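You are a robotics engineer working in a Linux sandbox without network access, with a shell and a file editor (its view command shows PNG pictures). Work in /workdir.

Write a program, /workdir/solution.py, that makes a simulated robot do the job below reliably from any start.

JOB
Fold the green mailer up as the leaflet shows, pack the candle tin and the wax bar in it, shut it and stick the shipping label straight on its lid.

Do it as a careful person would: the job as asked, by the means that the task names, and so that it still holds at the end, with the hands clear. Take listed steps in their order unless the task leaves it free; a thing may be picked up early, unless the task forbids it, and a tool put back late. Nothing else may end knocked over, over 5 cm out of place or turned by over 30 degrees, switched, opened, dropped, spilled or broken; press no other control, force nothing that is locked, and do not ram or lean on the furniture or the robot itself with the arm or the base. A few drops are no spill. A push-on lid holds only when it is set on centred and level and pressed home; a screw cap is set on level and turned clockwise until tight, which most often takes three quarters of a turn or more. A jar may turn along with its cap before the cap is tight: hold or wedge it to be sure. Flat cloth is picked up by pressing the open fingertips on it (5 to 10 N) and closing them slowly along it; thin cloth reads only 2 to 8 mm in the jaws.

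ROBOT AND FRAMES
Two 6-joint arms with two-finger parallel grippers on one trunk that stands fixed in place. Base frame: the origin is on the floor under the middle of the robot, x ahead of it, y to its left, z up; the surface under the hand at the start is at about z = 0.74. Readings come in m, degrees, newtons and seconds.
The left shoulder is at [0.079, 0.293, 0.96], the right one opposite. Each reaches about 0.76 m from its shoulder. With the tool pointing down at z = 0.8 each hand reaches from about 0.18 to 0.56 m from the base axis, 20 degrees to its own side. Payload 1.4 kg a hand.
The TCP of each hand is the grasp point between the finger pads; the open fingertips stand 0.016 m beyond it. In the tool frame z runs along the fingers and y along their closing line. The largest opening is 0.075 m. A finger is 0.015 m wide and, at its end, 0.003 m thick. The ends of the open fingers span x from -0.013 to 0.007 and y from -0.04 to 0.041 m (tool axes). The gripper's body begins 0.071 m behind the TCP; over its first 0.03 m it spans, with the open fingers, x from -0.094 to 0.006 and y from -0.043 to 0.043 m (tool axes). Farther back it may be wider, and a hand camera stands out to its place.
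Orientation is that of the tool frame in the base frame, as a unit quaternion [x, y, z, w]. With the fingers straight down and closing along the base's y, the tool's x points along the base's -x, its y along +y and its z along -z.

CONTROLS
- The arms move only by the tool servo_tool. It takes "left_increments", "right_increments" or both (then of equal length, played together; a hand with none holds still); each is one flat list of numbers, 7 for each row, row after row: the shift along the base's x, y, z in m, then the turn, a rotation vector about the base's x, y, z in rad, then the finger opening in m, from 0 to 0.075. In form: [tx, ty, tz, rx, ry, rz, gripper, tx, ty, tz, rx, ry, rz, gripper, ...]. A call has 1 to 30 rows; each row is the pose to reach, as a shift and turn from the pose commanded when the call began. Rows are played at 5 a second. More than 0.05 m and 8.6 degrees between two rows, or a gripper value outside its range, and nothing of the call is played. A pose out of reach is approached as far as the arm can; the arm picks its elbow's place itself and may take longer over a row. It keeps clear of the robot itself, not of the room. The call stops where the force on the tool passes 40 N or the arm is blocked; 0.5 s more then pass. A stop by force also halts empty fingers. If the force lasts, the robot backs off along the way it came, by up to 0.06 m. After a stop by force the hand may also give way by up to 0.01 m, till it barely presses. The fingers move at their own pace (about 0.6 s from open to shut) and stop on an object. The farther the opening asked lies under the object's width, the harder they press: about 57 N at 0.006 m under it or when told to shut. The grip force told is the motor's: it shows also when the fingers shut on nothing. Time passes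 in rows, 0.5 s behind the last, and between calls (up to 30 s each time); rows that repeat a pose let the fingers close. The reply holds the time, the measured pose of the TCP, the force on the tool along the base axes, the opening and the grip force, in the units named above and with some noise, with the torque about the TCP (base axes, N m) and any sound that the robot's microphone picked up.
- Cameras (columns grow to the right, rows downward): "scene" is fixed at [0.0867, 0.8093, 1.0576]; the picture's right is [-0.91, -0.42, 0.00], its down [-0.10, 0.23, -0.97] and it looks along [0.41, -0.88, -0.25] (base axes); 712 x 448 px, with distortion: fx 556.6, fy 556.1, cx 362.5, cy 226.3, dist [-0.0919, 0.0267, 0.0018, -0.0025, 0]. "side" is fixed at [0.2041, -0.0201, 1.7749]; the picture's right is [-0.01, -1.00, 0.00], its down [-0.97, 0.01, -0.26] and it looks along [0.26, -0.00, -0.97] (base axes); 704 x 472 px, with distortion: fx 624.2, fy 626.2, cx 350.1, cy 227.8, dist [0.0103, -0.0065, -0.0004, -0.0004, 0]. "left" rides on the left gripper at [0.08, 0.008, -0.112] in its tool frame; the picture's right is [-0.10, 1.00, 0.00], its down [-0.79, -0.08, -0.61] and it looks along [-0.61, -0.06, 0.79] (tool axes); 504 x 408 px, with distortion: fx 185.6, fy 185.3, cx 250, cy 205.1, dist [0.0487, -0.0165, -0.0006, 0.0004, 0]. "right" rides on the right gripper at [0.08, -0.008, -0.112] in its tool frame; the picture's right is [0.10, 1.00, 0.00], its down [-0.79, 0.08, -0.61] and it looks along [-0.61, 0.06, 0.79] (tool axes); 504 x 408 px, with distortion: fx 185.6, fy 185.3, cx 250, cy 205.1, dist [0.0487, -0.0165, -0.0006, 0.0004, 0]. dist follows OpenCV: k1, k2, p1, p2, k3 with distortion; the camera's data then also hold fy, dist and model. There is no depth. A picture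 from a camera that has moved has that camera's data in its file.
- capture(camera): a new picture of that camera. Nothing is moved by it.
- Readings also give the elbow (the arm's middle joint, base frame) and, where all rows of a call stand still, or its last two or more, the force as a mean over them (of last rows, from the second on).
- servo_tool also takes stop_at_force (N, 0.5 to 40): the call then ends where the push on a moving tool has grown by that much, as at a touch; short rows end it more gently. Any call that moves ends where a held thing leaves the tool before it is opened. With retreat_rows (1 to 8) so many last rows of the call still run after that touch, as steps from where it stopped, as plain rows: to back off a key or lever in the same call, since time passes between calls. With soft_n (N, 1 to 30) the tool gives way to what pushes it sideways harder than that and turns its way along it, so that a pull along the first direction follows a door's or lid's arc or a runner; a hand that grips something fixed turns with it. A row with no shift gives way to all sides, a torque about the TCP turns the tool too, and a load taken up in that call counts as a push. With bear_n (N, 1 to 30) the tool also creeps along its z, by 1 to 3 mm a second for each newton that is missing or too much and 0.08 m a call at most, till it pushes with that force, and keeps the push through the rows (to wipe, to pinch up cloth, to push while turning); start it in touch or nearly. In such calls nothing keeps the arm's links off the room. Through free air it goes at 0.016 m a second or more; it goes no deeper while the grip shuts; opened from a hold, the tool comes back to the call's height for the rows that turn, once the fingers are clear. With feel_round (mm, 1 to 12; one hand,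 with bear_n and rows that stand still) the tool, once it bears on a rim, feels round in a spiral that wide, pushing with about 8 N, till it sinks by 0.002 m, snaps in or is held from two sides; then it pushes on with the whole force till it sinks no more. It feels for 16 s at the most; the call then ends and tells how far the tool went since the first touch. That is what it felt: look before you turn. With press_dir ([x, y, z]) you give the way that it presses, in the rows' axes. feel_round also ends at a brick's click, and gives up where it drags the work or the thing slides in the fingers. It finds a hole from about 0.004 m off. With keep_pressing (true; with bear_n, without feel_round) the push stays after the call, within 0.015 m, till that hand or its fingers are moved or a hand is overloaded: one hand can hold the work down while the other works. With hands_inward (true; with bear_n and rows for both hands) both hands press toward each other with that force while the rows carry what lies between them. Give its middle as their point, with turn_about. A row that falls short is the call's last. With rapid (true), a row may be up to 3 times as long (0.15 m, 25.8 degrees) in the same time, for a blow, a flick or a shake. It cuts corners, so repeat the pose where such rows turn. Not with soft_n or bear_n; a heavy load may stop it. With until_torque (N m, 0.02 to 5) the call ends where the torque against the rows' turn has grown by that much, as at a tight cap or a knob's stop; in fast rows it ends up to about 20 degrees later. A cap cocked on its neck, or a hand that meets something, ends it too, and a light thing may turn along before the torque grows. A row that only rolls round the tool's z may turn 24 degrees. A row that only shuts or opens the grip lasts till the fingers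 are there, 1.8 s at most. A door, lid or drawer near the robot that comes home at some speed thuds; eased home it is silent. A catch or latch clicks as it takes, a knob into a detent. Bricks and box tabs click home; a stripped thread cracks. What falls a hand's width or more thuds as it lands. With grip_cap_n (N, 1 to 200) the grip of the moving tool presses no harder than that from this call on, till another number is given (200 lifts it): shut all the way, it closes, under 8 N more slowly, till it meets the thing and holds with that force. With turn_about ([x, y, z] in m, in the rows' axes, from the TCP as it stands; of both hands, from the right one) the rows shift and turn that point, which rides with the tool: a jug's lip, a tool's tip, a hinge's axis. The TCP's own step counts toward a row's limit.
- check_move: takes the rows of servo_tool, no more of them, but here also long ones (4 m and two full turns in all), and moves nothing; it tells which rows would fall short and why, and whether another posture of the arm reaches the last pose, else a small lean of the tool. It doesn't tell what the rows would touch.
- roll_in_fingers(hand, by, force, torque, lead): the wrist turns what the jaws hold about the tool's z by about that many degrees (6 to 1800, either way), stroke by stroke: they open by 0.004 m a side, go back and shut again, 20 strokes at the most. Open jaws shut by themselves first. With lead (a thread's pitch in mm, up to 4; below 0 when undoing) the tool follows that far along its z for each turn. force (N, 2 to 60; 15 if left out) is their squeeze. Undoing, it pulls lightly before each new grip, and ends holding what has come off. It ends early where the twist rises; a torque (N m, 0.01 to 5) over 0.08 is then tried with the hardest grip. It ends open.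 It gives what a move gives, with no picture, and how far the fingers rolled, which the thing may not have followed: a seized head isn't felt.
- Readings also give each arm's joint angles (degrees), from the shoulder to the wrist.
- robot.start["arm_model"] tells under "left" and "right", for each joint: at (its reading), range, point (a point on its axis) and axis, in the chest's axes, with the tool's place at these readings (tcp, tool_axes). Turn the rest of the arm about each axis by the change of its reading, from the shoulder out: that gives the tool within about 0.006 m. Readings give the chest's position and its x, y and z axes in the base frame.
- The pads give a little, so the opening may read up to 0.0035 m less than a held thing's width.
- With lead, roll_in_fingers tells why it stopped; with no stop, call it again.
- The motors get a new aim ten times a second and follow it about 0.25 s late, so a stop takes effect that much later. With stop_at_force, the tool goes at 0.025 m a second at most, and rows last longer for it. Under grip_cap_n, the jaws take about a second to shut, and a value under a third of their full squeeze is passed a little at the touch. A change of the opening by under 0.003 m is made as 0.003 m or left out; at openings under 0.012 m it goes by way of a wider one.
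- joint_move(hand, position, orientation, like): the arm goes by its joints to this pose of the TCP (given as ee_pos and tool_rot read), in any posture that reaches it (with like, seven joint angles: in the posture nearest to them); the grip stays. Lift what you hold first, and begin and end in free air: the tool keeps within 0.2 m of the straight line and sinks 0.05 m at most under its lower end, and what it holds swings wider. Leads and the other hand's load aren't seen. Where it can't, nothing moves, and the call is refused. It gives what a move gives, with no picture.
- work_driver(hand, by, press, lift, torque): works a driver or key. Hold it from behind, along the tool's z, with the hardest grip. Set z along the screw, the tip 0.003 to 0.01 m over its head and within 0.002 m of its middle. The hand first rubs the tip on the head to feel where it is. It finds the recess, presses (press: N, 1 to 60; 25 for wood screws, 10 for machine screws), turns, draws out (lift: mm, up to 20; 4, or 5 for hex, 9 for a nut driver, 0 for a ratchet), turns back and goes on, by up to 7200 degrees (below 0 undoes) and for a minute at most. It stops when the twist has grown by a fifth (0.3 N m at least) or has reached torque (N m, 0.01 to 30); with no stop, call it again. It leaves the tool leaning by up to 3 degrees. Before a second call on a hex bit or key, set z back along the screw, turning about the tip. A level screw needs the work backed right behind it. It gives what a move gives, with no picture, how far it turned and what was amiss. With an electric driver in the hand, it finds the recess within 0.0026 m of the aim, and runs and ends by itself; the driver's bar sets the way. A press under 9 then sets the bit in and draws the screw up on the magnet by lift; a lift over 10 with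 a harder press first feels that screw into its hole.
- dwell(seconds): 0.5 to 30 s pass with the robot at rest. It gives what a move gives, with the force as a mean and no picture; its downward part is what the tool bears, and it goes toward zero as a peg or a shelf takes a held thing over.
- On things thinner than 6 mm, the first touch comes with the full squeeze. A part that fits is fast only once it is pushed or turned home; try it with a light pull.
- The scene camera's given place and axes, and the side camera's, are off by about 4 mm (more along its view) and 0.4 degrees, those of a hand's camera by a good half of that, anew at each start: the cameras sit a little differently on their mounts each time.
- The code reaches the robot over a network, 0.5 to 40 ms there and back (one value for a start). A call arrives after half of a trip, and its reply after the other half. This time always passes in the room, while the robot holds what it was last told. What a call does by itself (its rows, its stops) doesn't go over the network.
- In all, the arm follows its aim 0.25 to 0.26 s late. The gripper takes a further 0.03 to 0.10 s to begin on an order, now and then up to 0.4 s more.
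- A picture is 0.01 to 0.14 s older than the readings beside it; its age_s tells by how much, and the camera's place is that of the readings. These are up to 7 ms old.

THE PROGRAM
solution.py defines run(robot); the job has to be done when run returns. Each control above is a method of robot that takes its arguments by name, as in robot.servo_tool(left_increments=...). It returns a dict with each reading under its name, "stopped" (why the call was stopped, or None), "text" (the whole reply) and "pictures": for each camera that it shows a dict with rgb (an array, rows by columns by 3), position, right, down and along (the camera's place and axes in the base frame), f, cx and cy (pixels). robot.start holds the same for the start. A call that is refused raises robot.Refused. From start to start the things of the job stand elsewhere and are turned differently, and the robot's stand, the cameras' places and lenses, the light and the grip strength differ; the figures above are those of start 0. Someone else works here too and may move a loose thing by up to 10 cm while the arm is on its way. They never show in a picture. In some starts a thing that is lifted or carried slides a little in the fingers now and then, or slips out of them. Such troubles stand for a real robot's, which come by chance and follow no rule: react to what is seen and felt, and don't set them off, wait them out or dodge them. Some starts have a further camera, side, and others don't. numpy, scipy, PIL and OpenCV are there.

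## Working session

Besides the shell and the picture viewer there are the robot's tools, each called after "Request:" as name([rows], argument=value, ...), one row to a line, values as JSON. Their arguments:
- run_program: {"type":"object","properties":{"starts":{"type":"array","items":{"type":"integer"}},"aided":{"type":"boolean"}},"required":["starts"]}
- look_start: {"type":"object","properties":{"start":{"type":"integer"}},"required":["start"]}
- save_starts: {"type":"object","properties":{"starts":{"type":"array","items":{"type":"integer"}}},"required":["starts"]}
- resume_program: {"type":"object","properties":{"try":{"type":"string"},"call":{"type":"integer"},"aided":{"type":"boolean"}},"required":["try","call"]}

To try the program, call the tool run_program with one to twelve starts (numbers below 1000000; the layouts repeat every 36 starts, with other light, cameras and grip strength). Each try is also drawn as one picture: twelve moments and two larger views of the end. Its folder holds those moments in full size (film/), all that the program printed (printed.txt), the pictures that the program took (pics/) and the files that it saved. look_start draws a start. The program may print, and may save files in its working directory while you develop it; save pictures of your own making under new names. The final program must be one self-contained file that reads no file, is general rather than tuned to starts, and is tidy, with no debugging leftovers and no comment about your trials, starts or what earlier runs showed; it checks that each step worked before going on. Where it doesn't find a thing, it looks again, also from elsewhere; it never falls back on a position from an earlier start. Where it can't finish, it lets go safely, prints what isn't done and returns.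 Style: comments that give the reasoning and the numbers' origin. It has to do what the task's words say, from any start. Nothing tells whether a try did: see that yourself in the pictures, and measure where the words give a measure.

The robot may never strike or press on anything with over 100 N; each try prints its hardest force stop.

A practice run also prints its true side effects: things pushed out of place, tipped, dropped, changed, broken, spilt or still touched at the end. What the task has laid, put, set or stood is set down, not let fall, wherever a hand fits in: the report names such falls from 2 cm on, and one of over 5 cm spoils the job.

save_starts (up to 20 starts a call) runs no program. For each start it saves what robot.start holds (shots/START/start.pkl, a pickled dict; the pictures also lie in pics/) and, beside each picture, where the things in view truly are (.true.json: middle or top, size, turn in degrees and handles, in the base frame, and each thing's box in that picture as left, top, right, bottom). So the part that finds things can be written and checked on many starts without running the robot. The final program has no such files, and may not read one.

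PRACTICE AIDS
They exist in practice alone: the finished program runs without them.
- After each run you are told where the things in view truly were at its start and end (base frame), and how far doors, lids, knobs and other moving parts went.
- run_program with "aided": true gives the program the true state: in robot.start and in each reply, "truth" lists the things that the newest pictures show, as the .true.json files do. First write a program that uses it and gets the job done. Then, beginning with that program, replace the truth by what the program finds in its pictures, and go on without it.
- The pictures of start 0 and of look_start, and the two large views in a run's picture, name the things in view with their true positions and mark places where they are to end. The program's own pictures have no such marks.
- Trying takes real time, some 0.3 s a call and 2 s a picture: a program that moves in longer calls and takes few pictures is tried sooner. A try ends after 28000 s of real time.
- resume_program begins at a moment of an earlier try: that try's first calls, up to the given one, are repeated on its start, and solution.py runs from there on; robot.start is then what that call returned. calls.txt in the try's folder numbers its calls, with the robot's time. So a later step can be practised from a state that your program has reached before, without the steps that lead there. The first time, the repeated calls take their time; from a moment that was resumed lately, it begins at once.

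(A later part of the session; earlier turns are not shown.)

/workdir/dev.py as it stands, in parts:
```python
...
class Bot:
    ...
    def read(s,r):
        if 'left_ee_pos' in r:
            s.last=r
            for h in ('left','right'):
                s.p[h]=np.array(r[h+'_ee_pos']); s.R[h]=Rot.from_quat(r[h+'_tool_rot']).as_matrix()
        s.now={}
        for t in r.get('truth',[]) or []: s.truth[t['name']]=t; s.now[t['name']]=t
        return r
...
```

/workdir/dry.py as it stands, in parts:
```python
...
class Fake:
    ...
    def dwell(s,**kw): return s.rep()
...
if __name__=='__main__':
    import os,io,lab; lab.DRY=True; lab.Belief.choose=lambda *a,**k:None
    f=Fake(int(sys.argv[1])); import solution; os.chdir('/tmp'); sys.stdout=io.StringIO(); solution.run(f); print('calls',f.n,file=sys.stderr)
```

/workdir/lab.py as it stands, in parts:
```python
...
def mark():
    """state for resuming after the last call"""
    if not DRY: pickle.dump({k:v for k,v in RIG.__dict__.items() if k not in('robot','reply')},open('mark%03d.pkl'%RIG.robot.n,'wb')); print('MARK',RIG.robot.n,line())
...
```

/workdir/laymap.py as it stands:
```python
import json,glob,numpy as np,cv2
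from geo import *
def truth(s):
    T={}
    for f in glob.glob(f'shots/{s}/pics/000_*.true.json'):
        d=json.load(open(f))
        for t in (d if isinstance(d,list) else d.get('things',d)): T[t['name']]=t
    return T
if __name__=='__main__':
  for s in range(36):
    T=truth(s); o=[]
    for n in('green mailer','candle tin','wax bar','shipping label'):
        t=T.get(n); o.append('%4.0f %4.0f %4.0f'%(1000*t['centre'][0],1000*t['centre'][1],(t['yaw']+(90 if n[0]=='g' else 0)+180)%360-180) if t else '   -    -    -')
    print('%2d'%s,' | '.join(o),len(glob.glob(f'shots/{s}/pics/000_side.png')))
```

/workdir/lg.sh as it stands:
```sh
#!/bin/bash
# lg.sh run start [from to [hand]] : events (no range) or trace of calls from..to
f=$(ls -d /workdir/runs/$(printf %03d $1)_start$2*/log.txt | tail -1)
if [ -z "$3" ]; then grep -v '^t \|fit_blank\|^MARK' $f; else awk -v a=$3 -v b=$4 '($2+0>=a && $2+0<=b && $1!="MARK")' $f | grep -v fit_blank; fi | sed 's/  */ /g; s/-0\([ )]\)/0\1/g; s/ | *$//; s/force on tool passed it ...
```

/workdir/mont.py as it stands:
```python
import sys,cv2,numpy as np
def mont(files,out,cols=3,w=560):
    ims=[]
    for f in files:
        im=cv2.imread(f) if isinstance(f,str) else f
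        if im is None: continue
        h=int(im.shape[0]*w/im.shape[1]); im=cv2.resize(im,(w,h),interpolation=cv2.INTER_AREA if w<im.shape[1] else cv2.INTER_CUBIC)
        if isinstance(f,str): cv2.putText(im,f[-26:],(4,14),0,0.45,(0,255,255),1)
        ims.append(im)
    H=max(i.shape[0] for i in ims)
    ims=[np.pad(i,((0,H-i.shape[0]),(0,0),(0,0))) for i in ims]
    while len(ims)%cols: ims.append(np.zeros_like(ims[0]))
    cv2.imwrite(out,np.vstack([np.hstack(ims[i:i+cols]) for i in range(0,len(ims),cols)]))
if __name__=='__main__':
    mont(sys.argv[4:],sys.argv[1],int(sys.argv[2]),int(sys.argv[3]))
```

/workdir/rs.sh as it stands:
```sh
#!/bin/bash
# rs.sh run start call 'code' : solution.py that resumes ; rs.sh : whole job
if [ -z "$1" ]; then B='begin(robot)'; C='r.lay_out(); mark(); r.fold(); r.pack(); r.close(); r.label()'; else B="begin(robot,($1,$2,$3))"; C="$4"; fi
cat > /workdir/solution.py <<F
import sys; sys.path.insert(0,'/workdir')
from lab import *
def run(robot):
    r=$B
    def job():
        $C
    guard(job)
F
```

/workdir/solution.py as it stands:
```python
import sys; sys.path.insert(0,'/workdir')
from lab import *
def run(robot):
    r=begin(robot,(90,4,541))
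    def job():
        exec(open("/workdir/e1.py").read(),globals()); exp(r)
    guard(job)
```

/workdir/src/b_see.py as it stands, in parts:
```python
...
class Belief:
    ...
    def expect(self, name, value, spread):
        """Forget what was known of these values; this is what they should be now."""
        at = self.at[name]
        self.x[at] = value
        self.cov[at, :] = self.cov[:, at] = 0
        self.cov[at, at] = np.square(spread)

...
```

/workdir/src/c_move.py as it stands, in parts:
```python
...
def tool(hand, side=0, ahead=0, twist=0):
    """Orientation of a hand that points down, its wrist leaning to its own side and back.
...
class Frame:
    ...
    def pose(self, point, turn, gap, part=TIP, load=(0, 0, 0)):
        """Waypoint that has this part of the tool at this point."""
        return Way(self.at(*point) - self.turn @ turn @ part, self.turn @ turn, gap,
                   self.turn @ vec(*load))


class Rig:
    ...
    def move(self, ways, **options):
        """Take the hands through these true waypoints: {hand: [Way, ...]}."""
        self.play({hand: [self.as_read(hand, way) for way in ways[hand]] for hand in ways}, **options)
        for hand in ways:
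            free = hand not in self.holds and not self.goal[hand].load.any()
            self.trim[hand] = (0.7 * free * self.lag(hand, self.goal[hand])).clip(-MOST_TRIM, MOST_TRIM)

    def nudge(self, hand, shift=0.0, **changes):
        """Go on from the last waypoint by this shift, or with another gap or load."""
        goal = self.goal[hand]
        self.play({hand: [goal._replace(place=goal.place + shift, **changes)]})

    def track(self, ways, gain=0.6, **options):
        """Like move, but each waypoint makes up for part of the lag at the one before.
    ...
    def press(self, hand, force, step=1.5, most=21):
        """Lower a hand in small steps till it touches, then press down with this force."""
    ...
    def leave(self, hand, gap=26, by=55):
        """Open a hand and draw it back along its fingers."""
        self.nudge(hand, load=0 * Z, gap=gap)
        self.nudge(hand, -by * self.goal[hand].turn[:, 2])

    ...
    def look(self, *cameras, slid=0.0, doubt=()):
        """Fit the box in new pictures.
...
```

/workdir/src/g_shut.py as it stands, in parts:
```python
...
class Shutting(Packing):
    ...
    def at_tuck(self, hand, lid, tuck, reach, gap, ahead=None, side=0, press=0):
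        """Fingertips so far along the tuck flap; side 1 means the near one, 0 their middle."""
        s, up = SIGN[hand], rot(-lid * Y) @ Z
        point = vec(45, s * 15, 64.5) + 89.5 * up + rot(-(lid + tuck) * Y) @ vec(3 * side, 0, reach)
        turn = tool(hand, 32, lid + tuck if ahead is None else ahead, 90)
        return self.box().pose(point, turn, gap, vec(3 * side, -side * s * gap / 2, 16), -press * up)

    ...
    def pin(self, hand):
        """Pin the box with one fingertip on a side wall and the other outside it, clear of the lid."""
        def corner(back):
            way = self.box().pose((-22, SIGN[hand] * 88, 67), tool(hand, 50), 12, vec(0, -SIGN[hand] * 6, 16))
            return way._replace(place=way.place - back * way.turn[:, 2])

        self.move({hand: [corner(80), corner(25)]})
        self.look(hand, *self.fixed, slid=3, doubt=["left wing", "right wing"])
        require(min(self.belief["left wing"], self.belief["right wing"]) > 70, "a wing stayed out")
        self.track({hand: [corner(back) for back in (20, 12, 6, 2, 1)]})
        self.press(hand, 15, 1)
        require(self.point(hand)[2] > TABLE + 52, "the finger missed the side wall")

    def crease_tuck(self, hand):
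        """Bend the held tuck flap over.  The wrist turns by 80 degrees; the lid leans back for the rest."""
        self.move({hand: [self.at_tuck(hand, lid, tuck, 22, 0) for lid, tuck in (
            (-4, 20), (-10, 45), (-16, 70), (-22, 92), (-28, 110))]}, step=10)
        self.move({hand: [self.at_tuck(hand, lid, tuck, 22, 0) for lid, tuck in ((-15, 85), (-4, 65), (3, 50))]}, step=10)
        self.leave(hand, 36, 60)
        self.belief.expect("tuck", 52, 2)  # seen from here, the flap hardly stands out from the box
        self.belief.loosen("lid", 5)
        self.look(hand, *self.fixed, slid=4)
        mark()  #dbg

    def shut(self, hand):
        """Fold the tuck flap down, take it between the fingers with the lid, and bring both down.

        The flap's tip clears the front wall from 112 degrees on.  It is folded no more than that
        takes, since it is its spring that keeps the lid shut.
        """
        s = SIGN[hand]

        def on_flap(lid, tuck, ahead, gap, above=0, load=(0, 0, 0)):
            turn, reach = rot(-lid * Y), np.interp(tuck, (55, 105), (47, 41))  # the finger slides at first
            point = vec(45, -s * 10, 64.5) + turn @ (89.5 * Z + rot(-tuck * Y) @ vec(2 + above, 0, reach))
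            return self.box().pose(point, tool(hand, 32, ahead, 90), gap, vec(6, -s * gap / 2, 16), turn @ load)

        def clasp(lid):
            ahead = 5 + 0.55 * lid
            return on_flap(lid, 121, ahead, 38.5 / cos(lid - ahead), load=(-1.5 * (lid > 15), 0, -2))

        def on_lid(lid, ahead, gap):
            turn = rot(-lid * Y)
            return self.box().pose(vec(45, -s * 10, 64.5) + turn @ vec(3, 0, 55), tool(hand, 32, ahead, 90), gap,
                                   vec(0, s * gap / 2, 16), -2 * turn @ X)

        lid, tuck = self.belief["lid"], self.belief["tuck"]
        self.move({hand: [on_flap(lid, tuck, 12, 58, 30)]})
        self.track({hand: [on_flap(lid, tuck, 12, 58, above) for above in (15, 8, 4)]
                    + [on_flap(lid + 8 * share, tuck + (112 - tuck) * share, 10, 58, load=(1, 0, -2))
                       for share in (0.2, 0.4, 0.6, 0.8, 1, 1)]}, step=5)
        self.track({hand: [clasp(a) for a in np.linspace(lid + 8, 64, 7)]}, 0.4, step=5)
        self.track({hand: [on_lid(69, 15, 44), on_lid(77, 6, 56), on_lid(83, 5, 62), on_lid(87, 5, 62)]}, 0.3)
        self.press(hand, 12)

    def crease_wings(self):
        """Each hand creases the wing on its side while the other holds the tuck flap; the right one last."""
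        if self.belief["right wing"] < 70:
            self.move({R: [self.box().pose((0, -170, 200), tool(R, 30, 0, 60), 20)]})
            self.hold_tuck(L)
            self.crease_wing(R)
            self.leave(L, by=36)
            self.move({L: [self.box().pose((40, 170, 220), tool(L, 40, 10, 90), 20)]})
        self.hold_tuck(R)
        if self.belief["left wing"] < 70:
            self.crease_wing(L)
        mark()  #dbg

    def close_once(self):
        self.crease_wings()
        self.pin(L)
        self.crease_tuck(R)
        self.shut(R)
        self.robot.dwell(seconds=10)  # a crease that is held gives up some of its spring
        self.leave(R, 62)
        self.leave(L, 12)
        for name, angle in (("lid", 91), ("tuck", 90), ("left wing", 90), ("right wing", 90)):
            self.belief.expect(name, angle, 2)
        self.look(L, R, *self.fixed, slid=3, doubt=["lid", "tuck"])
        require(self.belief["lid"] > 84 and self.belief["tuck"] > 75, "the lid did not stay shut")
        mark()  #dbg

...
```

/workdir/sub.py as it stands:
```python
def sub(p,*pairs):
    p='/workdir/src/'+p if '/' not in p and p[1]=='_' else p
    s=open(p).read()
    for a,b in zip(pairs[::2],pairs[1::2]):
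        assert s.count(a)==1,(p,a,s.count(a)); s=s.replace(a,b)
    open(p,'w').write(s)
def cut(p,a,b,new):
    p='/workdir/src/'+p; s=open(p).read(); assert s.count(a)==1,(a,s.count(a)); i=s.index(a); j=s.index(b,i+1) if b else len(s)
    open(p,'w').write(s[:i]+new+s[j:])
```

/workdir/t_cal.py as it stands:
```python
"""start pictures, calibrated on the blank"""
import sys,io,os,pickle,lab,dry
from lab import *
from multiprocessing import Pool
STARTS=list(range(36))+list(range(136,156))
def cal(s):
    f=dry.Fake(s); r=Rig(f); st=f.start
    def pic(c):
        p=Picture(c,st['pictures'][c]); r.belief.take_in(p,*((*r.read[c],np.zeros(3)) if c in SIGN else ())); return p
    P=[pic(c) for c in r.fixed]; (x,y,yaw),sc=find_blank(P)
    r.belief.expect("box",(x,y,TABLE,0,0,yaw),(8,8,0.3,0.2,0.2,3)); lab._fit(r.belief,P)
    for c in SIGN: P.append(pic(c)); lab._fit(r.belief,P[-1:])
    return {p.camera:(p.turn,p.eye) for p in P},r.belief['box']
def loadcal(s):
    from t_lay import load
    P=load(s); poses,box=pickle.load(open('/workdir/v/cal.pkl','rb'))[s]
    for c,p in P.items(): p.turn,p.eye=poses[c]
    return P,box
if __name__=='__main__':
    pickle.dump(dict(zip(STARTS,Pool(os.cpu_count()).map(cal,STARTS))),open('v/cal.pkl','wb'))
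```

Request:
resume_program(try="090_start4", call=541, aided=true)

```text
start 4: the program ran to its end; ended at 651 s after 32 calls; force stops 0; side effects: none; picture: runs/092_start4/film.png
truly, at the start (base frame, m): green mailer middle [0.385, -0.056, 0.741], turned -77.0 degrees; candle tin middle [0.568, 0.266, 0.75], turned -43.0 degrees; green mailer inside top [0.389, -0.055, 0.743], turned -77.0 degrees; wax bar middle [0.467, 0.167, 0.749], turned -134.0 degrees; shipping label middle [0.548, -0.305, 0.815], turned -124.0 degrees; green mailer left inner wall middle [0.34, 0.132, 0.741], turned to -0.0 degrees (shut 90.0, open 0.0); green mailer left wall top middle [0.348, 0.099, 0.741], turned to -0.0 degrees (shut 90.0, open 0.0); green mailer right outer wall middle [0.414, -0.178, 0.741], turned to -0.0 degrees (shut 90.0, open 0.0); green mailer right front ear middle [0.336, -0.181, 0.741], turned to -0.0 degrees (shut 90.0, open 0.0); green mailer right wall top middle [0.422, -0.212, 0.741], turned to -0.0 degrees (shut 90.0, open 0.0); green mailer left outer wall middle [0.356, 0.065, 0.741], turned to -0.0 degrees (shut 90.0, open 0.0); green mailer right inner wall middle [0.43, -0.245, 0.741], turned to -0.0 degrees (shut 90.0, open 0.0); green mailer left front ear middle [0.285, 0.033, 0.741], turned to -0.0 degrees (shut 90.0, open 0.0); green mailer right back ear middle [0.485, -0.146, 0.741], turned to 0.0 degrees (shut 90.0, open 0.0); green mailer left back ear middle [0.434, 0.069, 0.741], turned to 0.0 degrees (shut 90.0, open 0.0); green mailer front wall middle [0.309, -0.075, 0.741], turned to -0.0 degrees (shut 90.0, open 0.0)
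truly, at the end (base frame, m): green mailer middle [0.441, 0.021, 0.741], turned -92.0 degrees; candle tin middle [0.456, -0.007, 0.753], turned -40.0 degrees; shipping label middle [0.548, -0.305, 0.815], turned -124.0 degrees; green mailer tuck flap middle [0.405, 0.022, 0.826], turned to 108.7 degrees (shut 90.0, open 0.0); green mailer lid middle [0.449, 0.021, 0.829], turned to 56.2 degrees (shut 90.0, open 0.0); green mailer left wall top middle [0.444, 0.111, 0.805], turned to 89.4 degrees (shut 90.0, open 0.0); green mailer left lid wing middle [0.44, 0.103, 0.809], turned to 91.2 degrees (shut 90.0, open 0.0); green mailer right lid wing middle [0.435, -0.061, 0.809], turned to 89.9 degrees (shut 90.0, open 0.0); green mailer left outer wall middle [0.444, 0.115, 0.773], turned to 89.6 degrees (shut 90.0, open 0.0); green mailer left inner wall middle [0.444, 0.107, 0.774], turned to 90.0 degrees (shut 90.0, open 0.0); green mailer front wall middle [0.395, 0.023, 0.773], turned to 89.9 degrees (shut 90.0, open 0.0); green mailer right wall top middle [0.439, -0.069, 0.805], turned to 80.1 degrees (shut 90.0, open 0.0); green mailer right inner wall middle [0.439, -0.065, 0.775], turned to 99.2 degrees (shut 90.0, open 0.0); green mailer right front ear middle [0.412, -0.068, 0.771], turned to 89.4 degrees (shut 90.0, open 0.0); green mailer back wall middle [0.487, 0.02, 0.773], turned to 90.9 degrees (shut 90.0, open 0.0); green mailer right outer wall middle [0.439, -0.072, 0.773], turned to 89.6 degrees (shut 90.0, open 0.0)
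truly, parts that move: green mailer left inner wall turns from 90 (shut) to 0 (open) degrees: -0 at the start, -0 to 90.6 on the way, 90 at the end; green mailer left wall top turns from 90 (shut) to 0 (open) degrees: -0 at the start, -0 to 89.4 on the way, 89.4 at the end; green mailer right outer wall turns from 90 (shut) to 0 (open) degrees: -0 at the start, -0 to 89.6 on the way, 89.6 at the end; green mailer right front ear turns from 90 (shut) to 0 (open) degrees: -0 at the start, -0 to 89.4 on the way, 89.4 at the end; green mailer right wall top turns from 90 (shut) to 0 (open) degrees: -0 at the start, -0 to 80.1 on the way, 80.1 at the end; green mailer left outer wall turns from 90 (shut) to 0 (open) degrees: -0 at the start, -0 to 90.4 on the way, 89.6 at the end; green mailer right inner wall turns from 90 (shut) to 0 (open) degrees: -0 at the start, -0 to 99.2 on the way, 99.2 at the end; green mailer left front ear turns from 90 (shut) to 0 (open) degrees: -0 at the start, -0 to -0 on the way, -0 at the end
```

```bash
cd /workdir; ./lg.sh 92 4 541 600 | sed 's/l([^R]*R/R/' | cut -c1-110; tail -1 runs/092_start4/log.txt
```

```text
542 shut:94 R(74 23 226)~(-13 -6 -9)F(-4 -2 0)g58 | Ltop=89 Lout=90 Lin=91 Lwing=91 tuck=53 F=90 lid=-4 B=90 R
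543 shut:95 R(40 10 197)~(-1 2 2)F(7 4 1)g58 | tuck=56
544 shut:95 R(39 12 195)~(2 4 4)F(7 4 2)g58 | tuck=58 lid=-2
545 shut:95 R(41 18 195)~(1 2 3)F(6 3 2)g58
546 shut:95 R(35 17 181)~(-1 2 5)F(5 3 3)g58 | tuck=72 lid=1
547 shut:95 R(29 17 172)~(-1 2 4)F(1 -1 1)g58 | tuck=81 lid=4
548 shut:95 R(26 16 162)~(0 3 4)F(4 3 4)g58 | tuck=93 lid=7
549 shut:95 R(26 16 155)~(0 3 0)F(-5 -6 2)g58 | tuck=100
550 shut:95 R(26 16 145)~(2 4 -1)F(-1 -1 6)g58 | tuck=113 lid=10
551 shut:95 R(27 16 141)~(2 4 1)F(2 0 4)g58 | tuck=121
552 shut:98 R(21 19 133)~(2 2 3)F(3 1 6)g38 | tuck=130 lid=5
553 shut:98 R(10 19 126)~(3 1 5)F(4 2 4)g38 | lid=14
554 shut:98 R(4 19 121)~(1 1 3)F(4 2 3)g38 | lid=21
555 shut:98 R(-3 19 112)~(0 1 1)F(1 1 4)g38 | tuck=132 lid=29
556 shut:98 R(-7 19 103)~(-2 0 0)F(2 2 4)g39 | lid=38
557 shut:98 R(-11 19 94)~(-3 0 -3)F(-1 -1 6)g40 | lid=46
558 shut:98 R(-14 19 84)~(-3 0 -5)F(0 -1 5)g41 | lid=56
559 shut:99 R(-8 21 89)~(-13 -6 -10)F(1 -2 4)g44 | lid=49 (442 21 0 0 -2)
560 shut:99 R(-16 20 82)~(-18 -8 -10)F(-1 -2 8)g56 | lid=59 tuck=114
561 shut:99 R(-21 20 75)~(-21 -10 -11)F(3 1 7)g63 | lid=72 tuck=104
562 shut:99 R(-22 20 74)~(-24 -11 -14)F(0 -3 11)g63
563 shut:100 R(-22 20 74)~(-23 -11 -15)F(1 -4 14)g63 | lid=74
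564 shut:100 R(-19 22 76)~(1 2 3)F(0 -5 23)g63
566 job:6 R(-19 20 76)~(-3 -1 -3)F(2 -1 4)g63
567 job:6 R(-27 -6 118)~(-5 -2 0)F(3 2 -1)g63 | tuck=109 lid=57
568 job:6 L(-23 92 61)~(3 1 -1)F(0 1 0)g12
569 job:6 L(-24 134 90)~(-2 1 5)F(1 0 -3)g12
571 job:6 R(-30 -9 117)~(-2 0 2)F(3 3 -2)g63
 snap 573 
END 573 lab(118 -322 75 -32) lid=56 tuck=109 F=90 B=91 Lwing=91 Rwing=90
END 573 lab(118 -322 75 -32) lid=56 tuck=109 F=90 B=91 Lwing=91 Rwing=90
```

```bash
cd /workdir; python3 - <<'E'
from sub import *
sub('g_shut.py','''        def on_lid(lid, ahead, gap):''','''        def on_lid(lid, reach, ahead, gap):''','vec(3, 0, 55)','vec(3, 0, reach)',
'ahead = 5 + 0.55 * lid','ahead = 5 + 0.5 * lid','on_flap(lid, 121, ahead, 38.5 /','on_flap(lid, 119, ahead, 39.5 /',
'(112 - tuck)','(108 - tuck)','np.linspace(lid + 8, 64, 7)','np.linspace(lid + 8, 62, 7)',
'''[on_lid(69, 15, 44), on_lid(77, 6, 56), on_lid(83, 5, 62), on_lid(87, 5, 62)]}, 0.3)''',
'''[on_lid(*row) for row in ((67, 64, 36, 36), (70, 72, 32, 32), (73, 72, 20, 42),
                                                   (78, 70, 8, 56), (83, 68, 2, 62), (87, 68, 2, 62))]}, 0.4)''')
E
```

```text
(no output)
```

Request:
resume_program(try="090_start4", call=541, aided=true)

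```text
start 4: the program ran to its end; ended at 656 s after 39 calls; force stops 0; side effects: none; picture: runs/093_start4/film.png
truly, at the start (base frame, m): green mailer middle [0.385, -0.056, 0.741], turned -77.0 degrees; candle tin middle [0.568, 0.266, 0.75], turned -43.0 degrees; green mailer inside top [0.389, -0.055, 0.743], turned -77.0 degrees; wax bar middle [0.467, 0.167, 0.749], turned -134.0 degrees; shipping label middle [0.548, -0.305, 0.815], turned -124.0 degrees; green mailer left inner wall middle [0.34, 0.132, 0.741], turned to -0.0 degrees (shut 90.0, open 0.0); green mailer left wall top middle [0.348, 0.099, 0.741], turned to -0.0 degrees (shut 90.0, open 0.0); green mailer right outer wall middle [0.414, -0.178, 0.741], turned to -0.0 degrees (shut 90.0, open 0.0); green mailer right front ear middle [0.336, -0.181, 0.741], turned to -0.0 degrees (shut 90.0, open 0.0); green mailer right wall top middle [0.422, -0.212, 0.741], turned to -0.0 degrees (shut 90.0, open 0.0); green mailer left outer wall middle [0.356, 0.065, 0.741], turned to -0.0 degrees (shut 90.0, open 0.0); green mailer right inner wall middle [0.43, -0.245, 0.741], turned to -0.0 degrees (shut 90.0, open 0.0); green mailer left front ear middle [0.285, 0.033, 0.741], turned to -0.0 degrees (shut 90.0, open 0.0); green mailer right back ear middle [0.485, -0.146, 0.741], turned to 0.0 degrees (shut 90.0, open 0.0); green mailer left back ear middle [0.434, 0.069, 0.741], turned to 0.0 degrees (shut 90.0, open 0.0); green mailer front wall middle [0.309, -0.075, 0.741], turned to -0.0 degrees (shut 90.0, open 0.0)
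truly, at the end (base frame, m): green mailer middle [0.429, 0.017, 0.741], turned -99.0 degrees; candle tin middle [0.44, -0.013, 0.753], turned -47.0 degrees; shipping label middle [0.548, -0.305, 0.815], turned -124.0 degrees; green mailer lid middle [0.429, 0.017, 0.812], turned to 79.7 degrees (shut 90.0, open 0.0); green mailer tuck flap middle [0.386, 0.024, 0.791], turned to 98.6 degrees (shut 90.0, open 0.0); green mailer left wall top middle [0.443, 0.106, 0.805], turned to 90.1 degrees (shut 90.0, open 0.0); green mailer front wall middle [0.382, 0.024, 0.773], turned to 89.2 degrees (shut 90.0, open 0.0); green mailer left lid wing middle [0.439, 0.098, 0.789], turned to 91.1 degrees (shut 90.0, open 0.0); green mailer left outer wall middle [0.443, 0.109, 0.773], turned to 89.6 degrees (shut 90.0, open 0.0); green mailer right wall top middle [0.415, -0.072, 0.805], turned to 80.1 degrees (shut 90.0, open 0.0); green mailer right lid wing middle [0.414, -0.064, 0.789], turned to 89.8 degrees (shut 90.0, open 0.0); green mailer right inner wall middle [0.415, -0.069, 0.775], turned to 99.1 degrees (shut 90.0, open 0.0); green mailer right front ear middle [0.388, -0.068, 0.772], turned to 89.4 degrees (shut 90.0, open 0.0); green mailer back wall middle [0.474, 0.01, 0.773], turned to 91.1 degrees (shut 90.0, open 0.0); green mailer right outer wall middle [0.414, -0.076, 0.773], turned to 89.6 degrees (shut 90.0, open 0.0); folded teal t-shirt middle [0.492, 0.535, 0.771], turned -89.0 degrees
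truly, parts that move: green mailer left inner wall turns from 90 (shut) to 0 (open) degrees: -0 at the start, -0 to 90.6 on the way, 89.3 at the end; green mailer left wall top turns from 90 (shut) to 0 (open) degrees: -0 at the start, -0 to 90.1 on the way, 90.1 at the end; green mailer right outer wall turns from 90 (shut) to 0 (open) degrees: -0 at the start, -0 to 89.6 on the way, 89.6 at the end; green mailer right front ear turns from 90 (shut) to 0 (open) degrees: -0 at the start, -0 to 89.4 on the way, 89.4 at the end; green mailer right wall top turns from 90 (shut) to 0 (open) degrees: -0 at the start, -0 to 80.1 on the way, 80.1 at the end; green mailer left outer wall turns from 90 (shut) to 0 (open) degrees: -0 at the start, -0 to 90.4 on the way, 89.6 at the end; green mailer right inner wall turns from 90 (shut) to 0 (open) degrees: -0 at the start, -0 to 99.2 on the way, 99.1 at the end; green mailer left front ear turns from 90 (shut) to 0 (open) degrees: -0 at the start, -0 to -0 on the way, -0 at the end
```

```bash
cd /workdir; ./lg.sh 93 4 549 600 | sed 's/l([^R]*R/R/' | cut -c1-110
```

```text
549 shut:95 R(24 17 155)~(1 3 3)F(4 1 4)g58 | tuck=101 lid=9
550 shut:95 R(25 16 148)~(2 4 0)F(-1 -1 5)g58 | tuck=108
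551 shut:95 R(25 17 147)~(3 4 0)F(-2 -1 6)g58 | tuck=112
552 shut:98 R(21 18 136)~(3 3 0)F(-1 -1 6)g40 | tuck=126 lid=7
553 shut:98 R(13 20 126)~(1 1 4)F(3 0 3)g40 | tuck=132 lid=11
554 shut:98 R(5 20 121)~(-1 1 2)F(5 2 3)g40 | lid=18
555 shut:98 R(-1 19 114)~(-3 0 0)F(5 1 4)g40 | lid=26
556 shut:98 R(-7 19 105)~(-3 0 -2)F(3 1 5)g40 | lid=35
557 shut:98 R(-11 19 96)~(-4 -1 -4)F(4 0 4)g41 | lid=43
558 shut:98 R(-13 19 85)~(-4 -1 -6)F(0 0 6)g46 | tuck=129 lid=52
 STOP 559 shut:99 (right hand): held thing left tool; commanded 
559 shut:99 R(-12 18 86)~(-8 -3 -8)F(0 -1 3)g35 | tuck=137 lid=58 (438 19 0 0 -4)
560 shut:99 L(-27 90 62)~(8 1 5)F(2 2 16)g13 r(-11 18 87)~(-9 -3 -8)F(1 -1 1)g35
561 shut:99 R(-13 18 85)~(-7 -3 -7)F(2 0 1)g35
 STOP 562 shut:99 (right hand): held thing left tool; commanded 
562 shut:99 R(-12 17 87)~(-12 -2 -8)F(0 -1 2)g31 | tuck=140 lid=61 (432 17 0 0 -7)
563 shut:99 L(-27 91 62)~(9 1 5)F(2 0 15)g14 r(-12 17 87)~(-12 -2 -8)F(0 0 1)g31
564 shut:99 R(-14 17 86)~(-10 -2 -8)F(4 2 0)g31
565 shut:99 R(-20 17 84)~(-12 -3 -8)F(-1 -3 4)g42 | tuck=120 lid=64
566 shut:99 R(-23 20 81)~(-20 -7 -10)F(1 -2 4)g56 | lid=67 tuck=106
567 shut:99 R(-29 19 74)~(-19 -8 -7)F(0 -3 5)g63 | lid=83 tuck=96 (429 17 0 0 -9)
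568 shut:99 R(-30 18 70)~(-18 -9 -8)F(2 2 8)g63 | lid=87 tuck=92
569 shut:101 R(-31 17 68)~(-17 -9 -7)F(3 0 6)g63 | lid=92 tuck=88
570 shut:101 R(-32 17 68)~(-17 -9 -9)F(1 -2 9)g63
571 shut:101 R(-29 21 69)~(0 1 3)F(-2 -4 24)g62
573 job:6 R(-30 18 69)~(-2 -1 -2)F(-3 -4 1)g63
574 job:6 R(-33 -8 112)~(-2 -3 2)F(4 3 0)g63
575 job:6 L(-24 94 60)~(3 2 -1)F(1 0 0)g13 | lid=80 tuck=99
576 job:6 L(-28 138 89)~(-3 -1 6)F(0 0 -2)g12
578 job:6 R(-35 -10 112)~(0 -2 2)F(2 1 -1)g63
 snap 580 
END 580 lab(168 -299 75 -25) lid=80 tuck=99 F=89 B=91 Lwing=91 Rwing=90
```

```bash
cd /workdir; cat > e1.py <<'E'
import inspect
src=open('/workdir/src/g_shut.py').read()
src=src.replace("self.track({hand: [clasp(a) for a in np.linspace(lid + 8, 62, 7)]}","self.track({hand: [clasp(lid+8),clasp(lid+8)._replace(gap=12),clasp(lid+8)]}); self.track({hand: [clasp(a) for a in np.linspace(lid + 8, 62, 7)]}")
exec(src)
def exp(r):
    r.belief.expect('tuck',52,2); Shutting.shut(r,R); r.robot.dwell(seconds=3); r.nudge(R,load=0*Z); r.nudge(R,50*Z)
    for t in(1,1,1,2,5,20): r.robot.dwell(seconds=t); print('after',t,[(k,round(r.robot.now[k]['now'],2)) for k in('lid','tuck')])
    print({k:v for k,v in r.robot.now['lid'].items()})
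E
./rs.sh 90 4 541 'exec(open("/workdir/e1.py").read(),globals()); exp(r)'
```

```text
(no output)
```

Request:
resume_program(try="090_start4", call=541, aided=true)

```text
start 4: the program ran to its end; ended at 679 s after 45 calls; force stops 0; side effects: sp mailer left roll is still touched; picture: runs/094_start4/film.png
truly, at the start (base frame, m): green mailer middle [0.385, -0.056, 0.741], turned -77.0 degrees; candle tin middle [0.568, 0.266, 0.75], turned -43.0 degrees; green mailer inside top [0.389, -0.055, 0.743], turned -77.0 degrees; wax bar middle [0.467, 0.167, 0.749], turned -134.0 degrees; shipping label middle [0.548, -0.305, 0.815], turned -124.0 degrees; green mailer left inner wall middle [0.34, 0.132, 0.741], turned to -0.0 degrees (shut 90.0, open 0.0); green mailer left wall top middle [0.348, 0.099, 0.741], turned to -0.0 degrees (shut 90.0, open 0.0); green mailer right outer wall middle [0.414, -0.178, 0.741], turned to -0.0 degrees (shut 90.0, open 0.0); green mailer right front ear middle [0.336, -0.181, 0.741], turned to -0.0 degrees (shut 90.0, open 0.0); green mailer right wall top middle [0.422, -0.212, 0.741], turned to -0.0 degrees (shut 90.0, open 0.0); green mailer left outer wall middle [0.356, 0.065, 0.741], turned to -0.0 degrees (shut 90.0, open 0.0); green mailer right inner wall middle [0.43, -0.245, 0.741], turned to -0.0 degrees (shut 90.0, open 0.0); green mailer left front ear middle [0.285, 0.033, 0.741], turned to -0.0 degrees (shut 90.0, open 0.0); green mailer right back ear middle [0.485, -0.146, 0.741], turned to 0.0 degrees (shut 90.0, open 0.0); green mailer left back ear middle [0.434, 0.069, 0.741], turned to 0.0 degrees (shut 90.0, open 0.0); green mailer front wall middle [0.309, -0.075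, 0.741], turned to -0.0 degrees (shut 90.0, open 0.0)
truly, at the end (base frame, m): green mailer middle [0.429, 0.017, 0.741], turned -98.0 degrees; candle tin middle [0.441, -0.012, 0.753], turned -47.0 degrees; shipping label middle [0.548, -0.305, 0.815], turned -124.0 degrees; green mailer left wall top middle [0.443, 0.105, 0.805], turned to 90.0 degrees (shut 90.0, open 0.0); green mailer left lid wing middle [0.438, 0.098, 0.8], turned to 91.1 degrees (shut 90.0, open 0.0); green mailer left outer wall middle [0.443, 0.109, 0.773], turned to 89.9 degrees (shut 90.0, open 0.0); green mailer lid middle [0.433, 0.016, 0.821], turned to 67.5 degrees (shut 90.0, open 0.0); green mailer tuck flap middle [0.389, 0.022, 0.81], turned to 105.1 degrees (shut 90.0, open 0.0); green mailer front wall middle [0.383, 0.023, 0.773], turned to 89.3 degrees (shut 90.0, open 0.0); green mailer right lid wing middle [0.414, -0.064, 0.8], turned to 89.8 degrees (shut 90.0, open 0.0); green mailer right wall top middle [0.416, -0.073, 0.805], turned to 80.1 degrees (shut 90.0, open 0.0); green mailer back wall middle [0.475, 0.01, 0.773], turned to 90.7 degrees (shut 90.0, open 0.0); green mailer right inner wall middle [0.417, -0.069, 0.775], turned to 99.1 degrees (shut 90.0, open 0.0); green mailer right outer wall middle [0.416, -0.076, 0.773], turned to 89.6 degrees (shut 90.0, open 0.0); label feeder middle [0.584, -0.33, 0.777], turned -124.0 degrees; folded teal t-shirt middle [0.492, 0.535, 0.771], turned -89.0 degrees
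truly, parts that move: green mailer left inner wall turns from 90 (shut) to 0 (open) degrees: -0 at the start, -0 to 90.6 on the way, 89.3 at the end; green mailer left wall top turns from 90 (shut) to 0 (open) degrees: -0 at the start, -0 to 90 on the way, 90 at the end; green mailer right outer wall turns from 90 (shut) to 0 (open) degrees: -0 at the start, -0 to 89.6 on the way, 89.6 at the end; green mailer right front ear turns from 90 (shut) to 0 (open) degrees: -0 at the start, -0 to -0 on the way, -0 at the end; green mailer right wall top turns from 90 (shut) to 0 (open) degrees: -0 at the start, -0 to 80.1 on the way, 80.1 at the end; green mailer left outer wall turns from 90 (shut) to 0 (open) degrees: -0 at the start, -0 to 90.4 on the way, 89.9 at the end; green mailer right inner wall turns from 90 (shut) to 0 (open) degrees: -0 at the start, -0 to 99.2 on the way, 99.1 at the end; green mailer left front ear turns from 90 (shut) to 0 (open) degrees: -0 at the start, -0 to -0 on the way, -0 at the end
```

```bash
cd /workdir; ./lg.sh 94 4 552 600 | grep -o '\(tuck\|lid\)=[0-9]*' | tr '\n' ' '; grep -v '^t ' runs/094_start4/log.txt | cut -c1-400
```

```text
tuck=126 lid=7 tuck=160 lid=10 tuck=131 lid=1 tuck=128 lid=12 tuck=130 lid=17 tuck=133 lid=23 lid=33 lid=40 lid=47 tuck=137 lid=58 tuck=140 lid=61 tuck=123 lid=63 lid=74 tuck=103 lid=83 tuck=98 lid=87 tuck=96 lid=92 tuck=93 lid=68 tuck=105 lid=68 tuck=105   STOP 553 job:6 (right hand): held thing left tool; commanded 
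  STOP 554 job:6 (right hand): held thing left tool; commanded 
  STOP 567 job:6 (right hand): held thing left tool; commanded 
after 1 [('lid', 68.1), ('tuck', 105.1)]
after 1 [('lid', 68.1), ('tuck', 105.1)]
after 1 [('lid', 68.0), ('tuck', 105.1)]
after 2 [('lid', 67.9), ('tuck', 105.1)]
after 5 [('lid', 67.8), ('tuck', 105.1)]
after 20 [('lid', 67.5), ('tuck', 105.1)]
{'name': 'green mailer lid', 'centre': [0.433, 0.016, 0.821], 'moves': 'turns', 'axis': [-0.15, -0.99, 0.0], 'pivot': [0.475, 0.01, 0.804], 'now': 67.5, 'shut_open': [90.0, 0.0]}
  snap 586 
END 586 lab(163 -302 75 -26) lid=68 tuck=105 F=89 B=91 Lwing=91 Rwing=90
```

```bash
cd /workdir
python3 - <<'E'
from sub import *
cut('g_shut.py','    def shut(self, hand):','    def crease_wings(','''    def shut(self, hand, fold):
        """Lead the tuck flap in behind the front wall with the near fingertip; the far one then takes the lid.

        The flap's tip clears the wall from 111 degrees on.  It must not be folded much further: its
        spring is what keeps the lid shut, and after 135 degrees too little of that is left.
        """
        s, gap = SIGN[hand], 44

        def on(lid, point, side, load):
            turn = rot(-lid * Y)
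            return self.box().pose(vec(45, -s * 22, 64.5) + turn @ point, tool(hand, 32, 28, 90), gap,
                                   vec(6, -side * s * gap / 2, 16), turn @ load)

        def on_flap(lid, tuck, above=0):
            turn = rot(-tuck * Y)
            push = np.interp(tuck, (50, 110), (0.5, 2.5)) * (above == 0)
            return on(lid, 89.5 * Z + turn @ vec(2 + above, 0, 38), 1, -push * turn @ X)

        self.move({hand: [on_flap(self.belief["lid"], self.belief["tuck"], above) for above in (45, 22)]})
        self.look(hand, *self.fixed, slid=2)
        lid, tuck = self.belief["lid"], self.belief["tuck"]
        way = [(max(lid, a), max(tuck, b)) for a, b in ((4, 54), (12, 57), (21, 61), (30, 67), (38, 76), (43, 88))]
        way += [(45, 99), (46, fold - 11), (47, fold - 5), (47, fold), (52, fold), (57, fold)]
        self.track({hand: [on_flap(lid, tuck, above) for above in (14, 7)] + [on_flap(*step) for step in way]}, step=6)
        self.track({hand: [on(lid, vec(2, 0, reach), -1, vec(-2, 0, 1)) for lid, reach in (
            (61, 61), (65, 68), (70, 73), (76, 73), (82, 73), (87, 73))]}, 0.4)
        self.press(hand, 12)

''')
sub('g_shut.py','self.press(hand, 15, 1)','self.press(hand, 20, 1)','self.shut(R)','self.shut(R, 118)')
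E
cat > e1.py <<'E'
def exp(r):
    r.nudge(L,load=-20*Z); r.belief.expect('tuck',52,2); r.shut(R,118); r.robot.dwell(seconds=10); r.leave(R,44); r.leave(L,12); r.robot.dwell(seconds=5); r.nudge(R,1*Z)
E
./rs.sh 90 4 541 'exec(open("/workdir/e1.py").read(),globals()); exp(r)'; python3 dry.py 4
```

```text
calls 36
```

Request:
resume_program(try="090_start4", call=541, aided=true)

```text
start 4: the program ran to its end; ended at 640 s after 39 calls; force stops 0; side effects: sp mailer left roll is still touched; picture: runs/095_start4/film.png
truly, at the start (base frame, m): green mailer middle [0.385, -0.056, 0.741], turned -77.0 degrees; candle tin middle [0.568, 0.266, 0.75], turned -43.0 degrees; green mailer inside top [0.389, -0.055, 0.743], turned -77.0 degrees; wax bar middle [0.467, 0.167, 0.749], turned -134.0 degrees; shipping label middle [0.548, -0.305, 0.815], turned -124.0 degrees; green mailer left inner wall middle [0.34, 0.132, 0.741], turned to -0.0 degrees (shut 90.0, open 0.0); green mailer left wall top middle [0.348, 0.099, 0.741], turned to -0.0 degrees (shut 90.0, open 0.0); green mailer right outer wall middle [0.414, -0.178, 0.741], turned to -0.0 degrees (shut 90.0, open 0.0); green mailer right front ear middle [0.336, -0.181, 0.741], turned to -0.0 degrees (shut 90.0, open 0.0); green mailer right wall top middle [0.422, -0.212, 0.741], turned to -0.0 degrees (shut 90.0, open 0.0); green mailer left outer wall middle [0.356, 0.065, 0.741], turned to -0.0 degrees (shut 90.0, open 0.0); green mailer right inner wall middle [0.43, -0.245, 0.741], turned to -0.0 degrees (shut 90.0, open 0.0); green mailer left front ear middle [0.285, 0.033, 0.741], turned to -0.0 degrees (shut 90.0, open 0.0); green mailer right back ear middle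 [0.485, -0.146, 0.741], turned to 0.0 degrees (shut 90.0, open 0.0); green mailer left back ear middle [0.434, 0.069, 0.741], turned to 0.0 degrees (shut 90.0, open 0.0); green mailer front wall middle [0.309, -0.075, 0.741], turned to -0.0 degrees (shut 90.0, open 0.0)
truly, at the end (base frame, m): green mailer middle [0.444, 0.022, 0.741], turned -91.0 degrees; candle tin middle [0.459, -0.006, 0.753], turned -39.0 degrees; green mailer inside top [0.448, 0.022, 0.743], turned -91.0 degrees; wax bar middle [0.451, 0.055, 0.752], turned 179.0 degrees; shipping label middle [0.548, -0.305, 0.815], turned -124.0 degrees; green mailer front wall middle [0.398, 0.022, 0.773], turned to 89.3 degrees (shut 90.0, open 0.0); green mailer left wall top middle [0.446, 0.111, 0.804], turned to 94.1 degrees (shut 90.0, open 0.0); green mailer left outer wall middle [0.446, 0.115, 0.773], turned to 90.4 degrees (shut 90.0, open 0.0); green mailer left inner wall middle [0.446, 0.108, 0.773], turned to 85.2 degrees (shut 90.0, open 0.0); green mailer left back ear middle [0.472, 0.111, 0.772], turned to 89.9 degrees (shut 90.0, open 0.0); green mailer left lid wing middle [0.471, 0.103, 0.849], turned to 91.2 degrees (shut 90.0, open 0.0); green mailer back wall middle [0.491, 0.021, 0.773], turned to 89.4 degrees (shut 90.0, open 0.0); green mailer right inner wall middle [0.443, -0.065, 0.775], turned to 99.2 degrees (shut 90.0, open 0.0); green mailer lid middle [0.492, 0.021, 0.849], turned to -0.3 degrees (shut 90.0, open 0.0); green mailer right wall top middle [0.443, -0.069, 0.805], turned to 80.1 degrees (shut 90.0, open 0.0); green mailer right outer wall middle [0.443, -0.072, 0.773], turned to 89.6 degrees (shut 90.0, open 0.0)
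truly, parts that move: green mailer left inner wall turns from 90 (shut) to 0 (open) degrees: -0 at the start, -0 to 90.6 on the way, 85.2 at the end; green mailer left wall top turns from 90 (shut) to 0 (open) degrees: -0 at the start, -0 to 94.1 on the way, 94.1 at the end; green mailer right outer wall turns from 90 (shut) to 0 (open) degrees: -0 at the start, -0 to 89.6 on the way, 89.6 at the end; green mailer right front ear turns from 90 (shut) to 0 (open) degrees: -0 at the start, -0 to -0 on the way, -0 at the end; green mailer right wall top turns from 90 (shut) to 0 (open) degrees: -0 at the start, -0 to 80.1 on the way, 80.1 at the end; green mailer left outer wall turns from 90 (shut) to 0 (open) degrees: -0 at the start, -0 to 90.4 on the way, 90.4 at the end; green mailer right inner wall turns from 90 (shut) to 0 (open) degrees: -0 at the start, -0 to 99.2 on the way, 99.2 at the end; green mailer left front ear turns from 90 (shut) to 0 (open) degrees: -0 at the start, -0 to -0 on the way, -0 at the end
```

```bash
cd /workdir; ./lg.sh 95 4 543 600 | sed 's/l([^R]*R/R/' | cut -c1-110
```

```text
543 shut:89 R(54 28 208)~(-2 1 1)F(3 2 0)g42
 see 546 shut:90 274 Ltop=80/94 Lin=99/85 err(2 2 0 0 -1 0) Rout=90
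547 shut:94 R(45 27 200)~(0 2 4)F(5 3 1)g42
548 shut:94 R(40 28 197)~(1 3 4)F(4 4 0)g42
549 shut:94 R(27 29 189)~(0 3 4)F(5 3 1)g45 | tuck=64 lid=1
550 shut:94 R(12 29 181)~(-1 3 4)F(4 2 1)g45 | tuck=67 lid=9
551 shut:94 R(-3 31 171)~(-2 1 2)F(5 3 2)g45 | tuck=75 lid=13
552 shut:94 R(-17 30 155)~(-2 1 1)F(4 3 2)g45 | tuck=88 lid=16
553 shut:94 R(-24 29 140)~(-3 1 -4)F(-1 -1 6)g45 | tuck=95 lid=7
554 shut:94 R(-21 30 125)~(-7 0 -8)F(-1 -2 7)g46 | tuck=121 lid=9
555 shut:94 R(-20 30 113)~(-7 0 -7)F(-5 -4 4)g45 | tuck=134 lid=7
556 shut:94 R(-20 30 106)~(-5 -1 -6)F(-5 -2 3)g45 | tuck=139
557 shut:94 R(-17 30 104)~(-5 -1 -7)F(-4 -2 3)g45 | tuck=143 lid=5
558 shut:94 R(-14 29 103)~(-4 -2 -7)F(-1 0 5)g45 | tuck=145
559 shut:94 R(-13 29 96)~(-6 -2 -8)F(-2 0 5)g45 | tuck=149 lid=3
560 shut:94 R(-18 25 86)~(-3 2 -5)F(0 0 2)g45 | tuck=129 lid=-1
561 shut:95 R(-28 28 82)~(-3 1 1)F(6 2 0)g45 | tuck=86
562 shut:95 R(-43 27 78)~(4 2 7)F(3 3 -2)g45 | tuck=81
563 shut:95 R(-54 24 73)~(10 4 12)F(3 3 -2)g45
564 shut:95 R(-51 26 73)~(9 4 9)F(0 0 1)g45
565 shut:95 R(-50 26 68)~(9 5 8)F(1 0 2)g45
566 shut:95 R(-49 27 61)~(8 6 9)F(0 0 3)g45
567 shut:97 R(-47 29 61)~(8 4 8)F(0 -1 2)g45
568 shut:97 R(-47 28 60)~(8 4 7)F(1 0 3)g45
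569 shut:97 R(-47 28 58)~(8 5 7)F(1 0 3)g45
570 shut:97 R(-47 28 56)~(8 4 8)F(-1 2 2)g45
571 shut:97 R(-47 27 55)~(8 5 7)F(1 1 3)g45
572 shut:97 R(-47 27 53)~(8 5 8)F(0 -1 2)g45
573 shut:97 R(-48 27 52)~(8 5 8)F(1 0 2)g45
574 shut:97 R(-47 27 50)~(8 5 9)F(-1 -2 2)g45
575 shut:97 R(-47 28 49)~(8 5 8)F(-1 -1 3)g45
576 shut:97 R(-47 27 48)~(8 5 7)F(1 -1 2)g45
577 shut:97 R(-48 27 45)~(8 5 9)F(-2 -4 2)g45
578 shut:97 R(-47 28 44)~(8 5 8)F(-1 0 2)g45
579 shut:97 R(-47 28 43)~(8 5 8)F(0 0 2)g45
580 shut:97 R(-47 27 41)~(8 5 9)F(-1 -2 2)g45
```

```bash
cd /workdir
python3 - <<'E'
from sub import *
cut('g_shut.py','    def crease_tuck(self, hand):','    def shut(','''    def crease_tuck(self, hand):
        """Break the lid's crease and the flap's by the held flap; a broken crease is five times softer.

        The wrist turns by 80 degrees, and the lid leans back for the rest.
        """
        for way in (((15, 0), (30, 0), (45, 0), (57, 0), (35, 0), (10, 5)),
                    ((-4, 20), (-10, 45), (-16, 70), (-22, 92), (-28, 110)), ((-10, 82), (10, 60), (22, 50))):
            self.move({hand: [self.at_tuck(hand, lid, tuck, 22, 0) for lid, tuck in way]}, step=10)
        self.leave(hand, 36, 50)
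        self.belief.expect("tuck", 52, 2)
        self.belief.expect("lid", 26, 5)
        mark()  #dbg

''')
sub('g_shut.py','((4, 54), (12, 57), (21, 61), (30, 67), (38, 76), (43, 88))]','((30, 53), (36, 57), (42, 63), (45, 73), (46, 86))]',
'[(45, 99), (46,','[(46, 98), (46,','''        self.move({hand: [on_flap(self.belief["lid"], self.belief["tuck"], above) for above in (45, 22)]})
        self.look(hand, *self.fixed, slid=2)''','''        self.move({hand: [on_flap(self.belief["lid"], self.belief["tuck"], above) for above in (55, 25)]})
        self.look(hand, *self.fixed, slid=4)''')
E
cat > e1.py <<'E'
def exp(r):
    r.pin(L); r.crease_tuck(R); r.shut(R,118); r.robot.dwell(seconds=10); r.leave(R,44); r.leave(L,12); r.robot.dwell(seconds=5); r.nudge(R,1*Z)
E
./rs.sh 90 4 515 'exec(open("/workdir/e1.py").read(),globals()); exp(r)'; python3 dry.py 4
```

```text
calls 27
```

```bash
cd /workdir; grep -n 'press\|require' t_plan.py | head -5; sed -i 's/lab.Belief.choose=lambda \*a,\*\*k:None$/lab.Belief.choose=lambda *a,**k:None; lab.Rig.press=lambda s,h,f,*a,**k:s.nudge(h,-2*lab.Z); lab.require=lambda *a:None/' dry.py; python3 dry.py 4
```

```text
13:    r.fit_blank=lambda p:True; r.locate=lambda t,*a:r.spots[t]; r.picture=lambda c:None; r.has=lambda t:True; r.has_card=lambda h:True; lab.require=lambda *a:0; r.slide=lambda w,f:r.play(w); r.label_in_hand=lambda:(0,0,0); r.press=lambda *a,**k:True; r.survey=r.plan=lambda:0calls 38
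```

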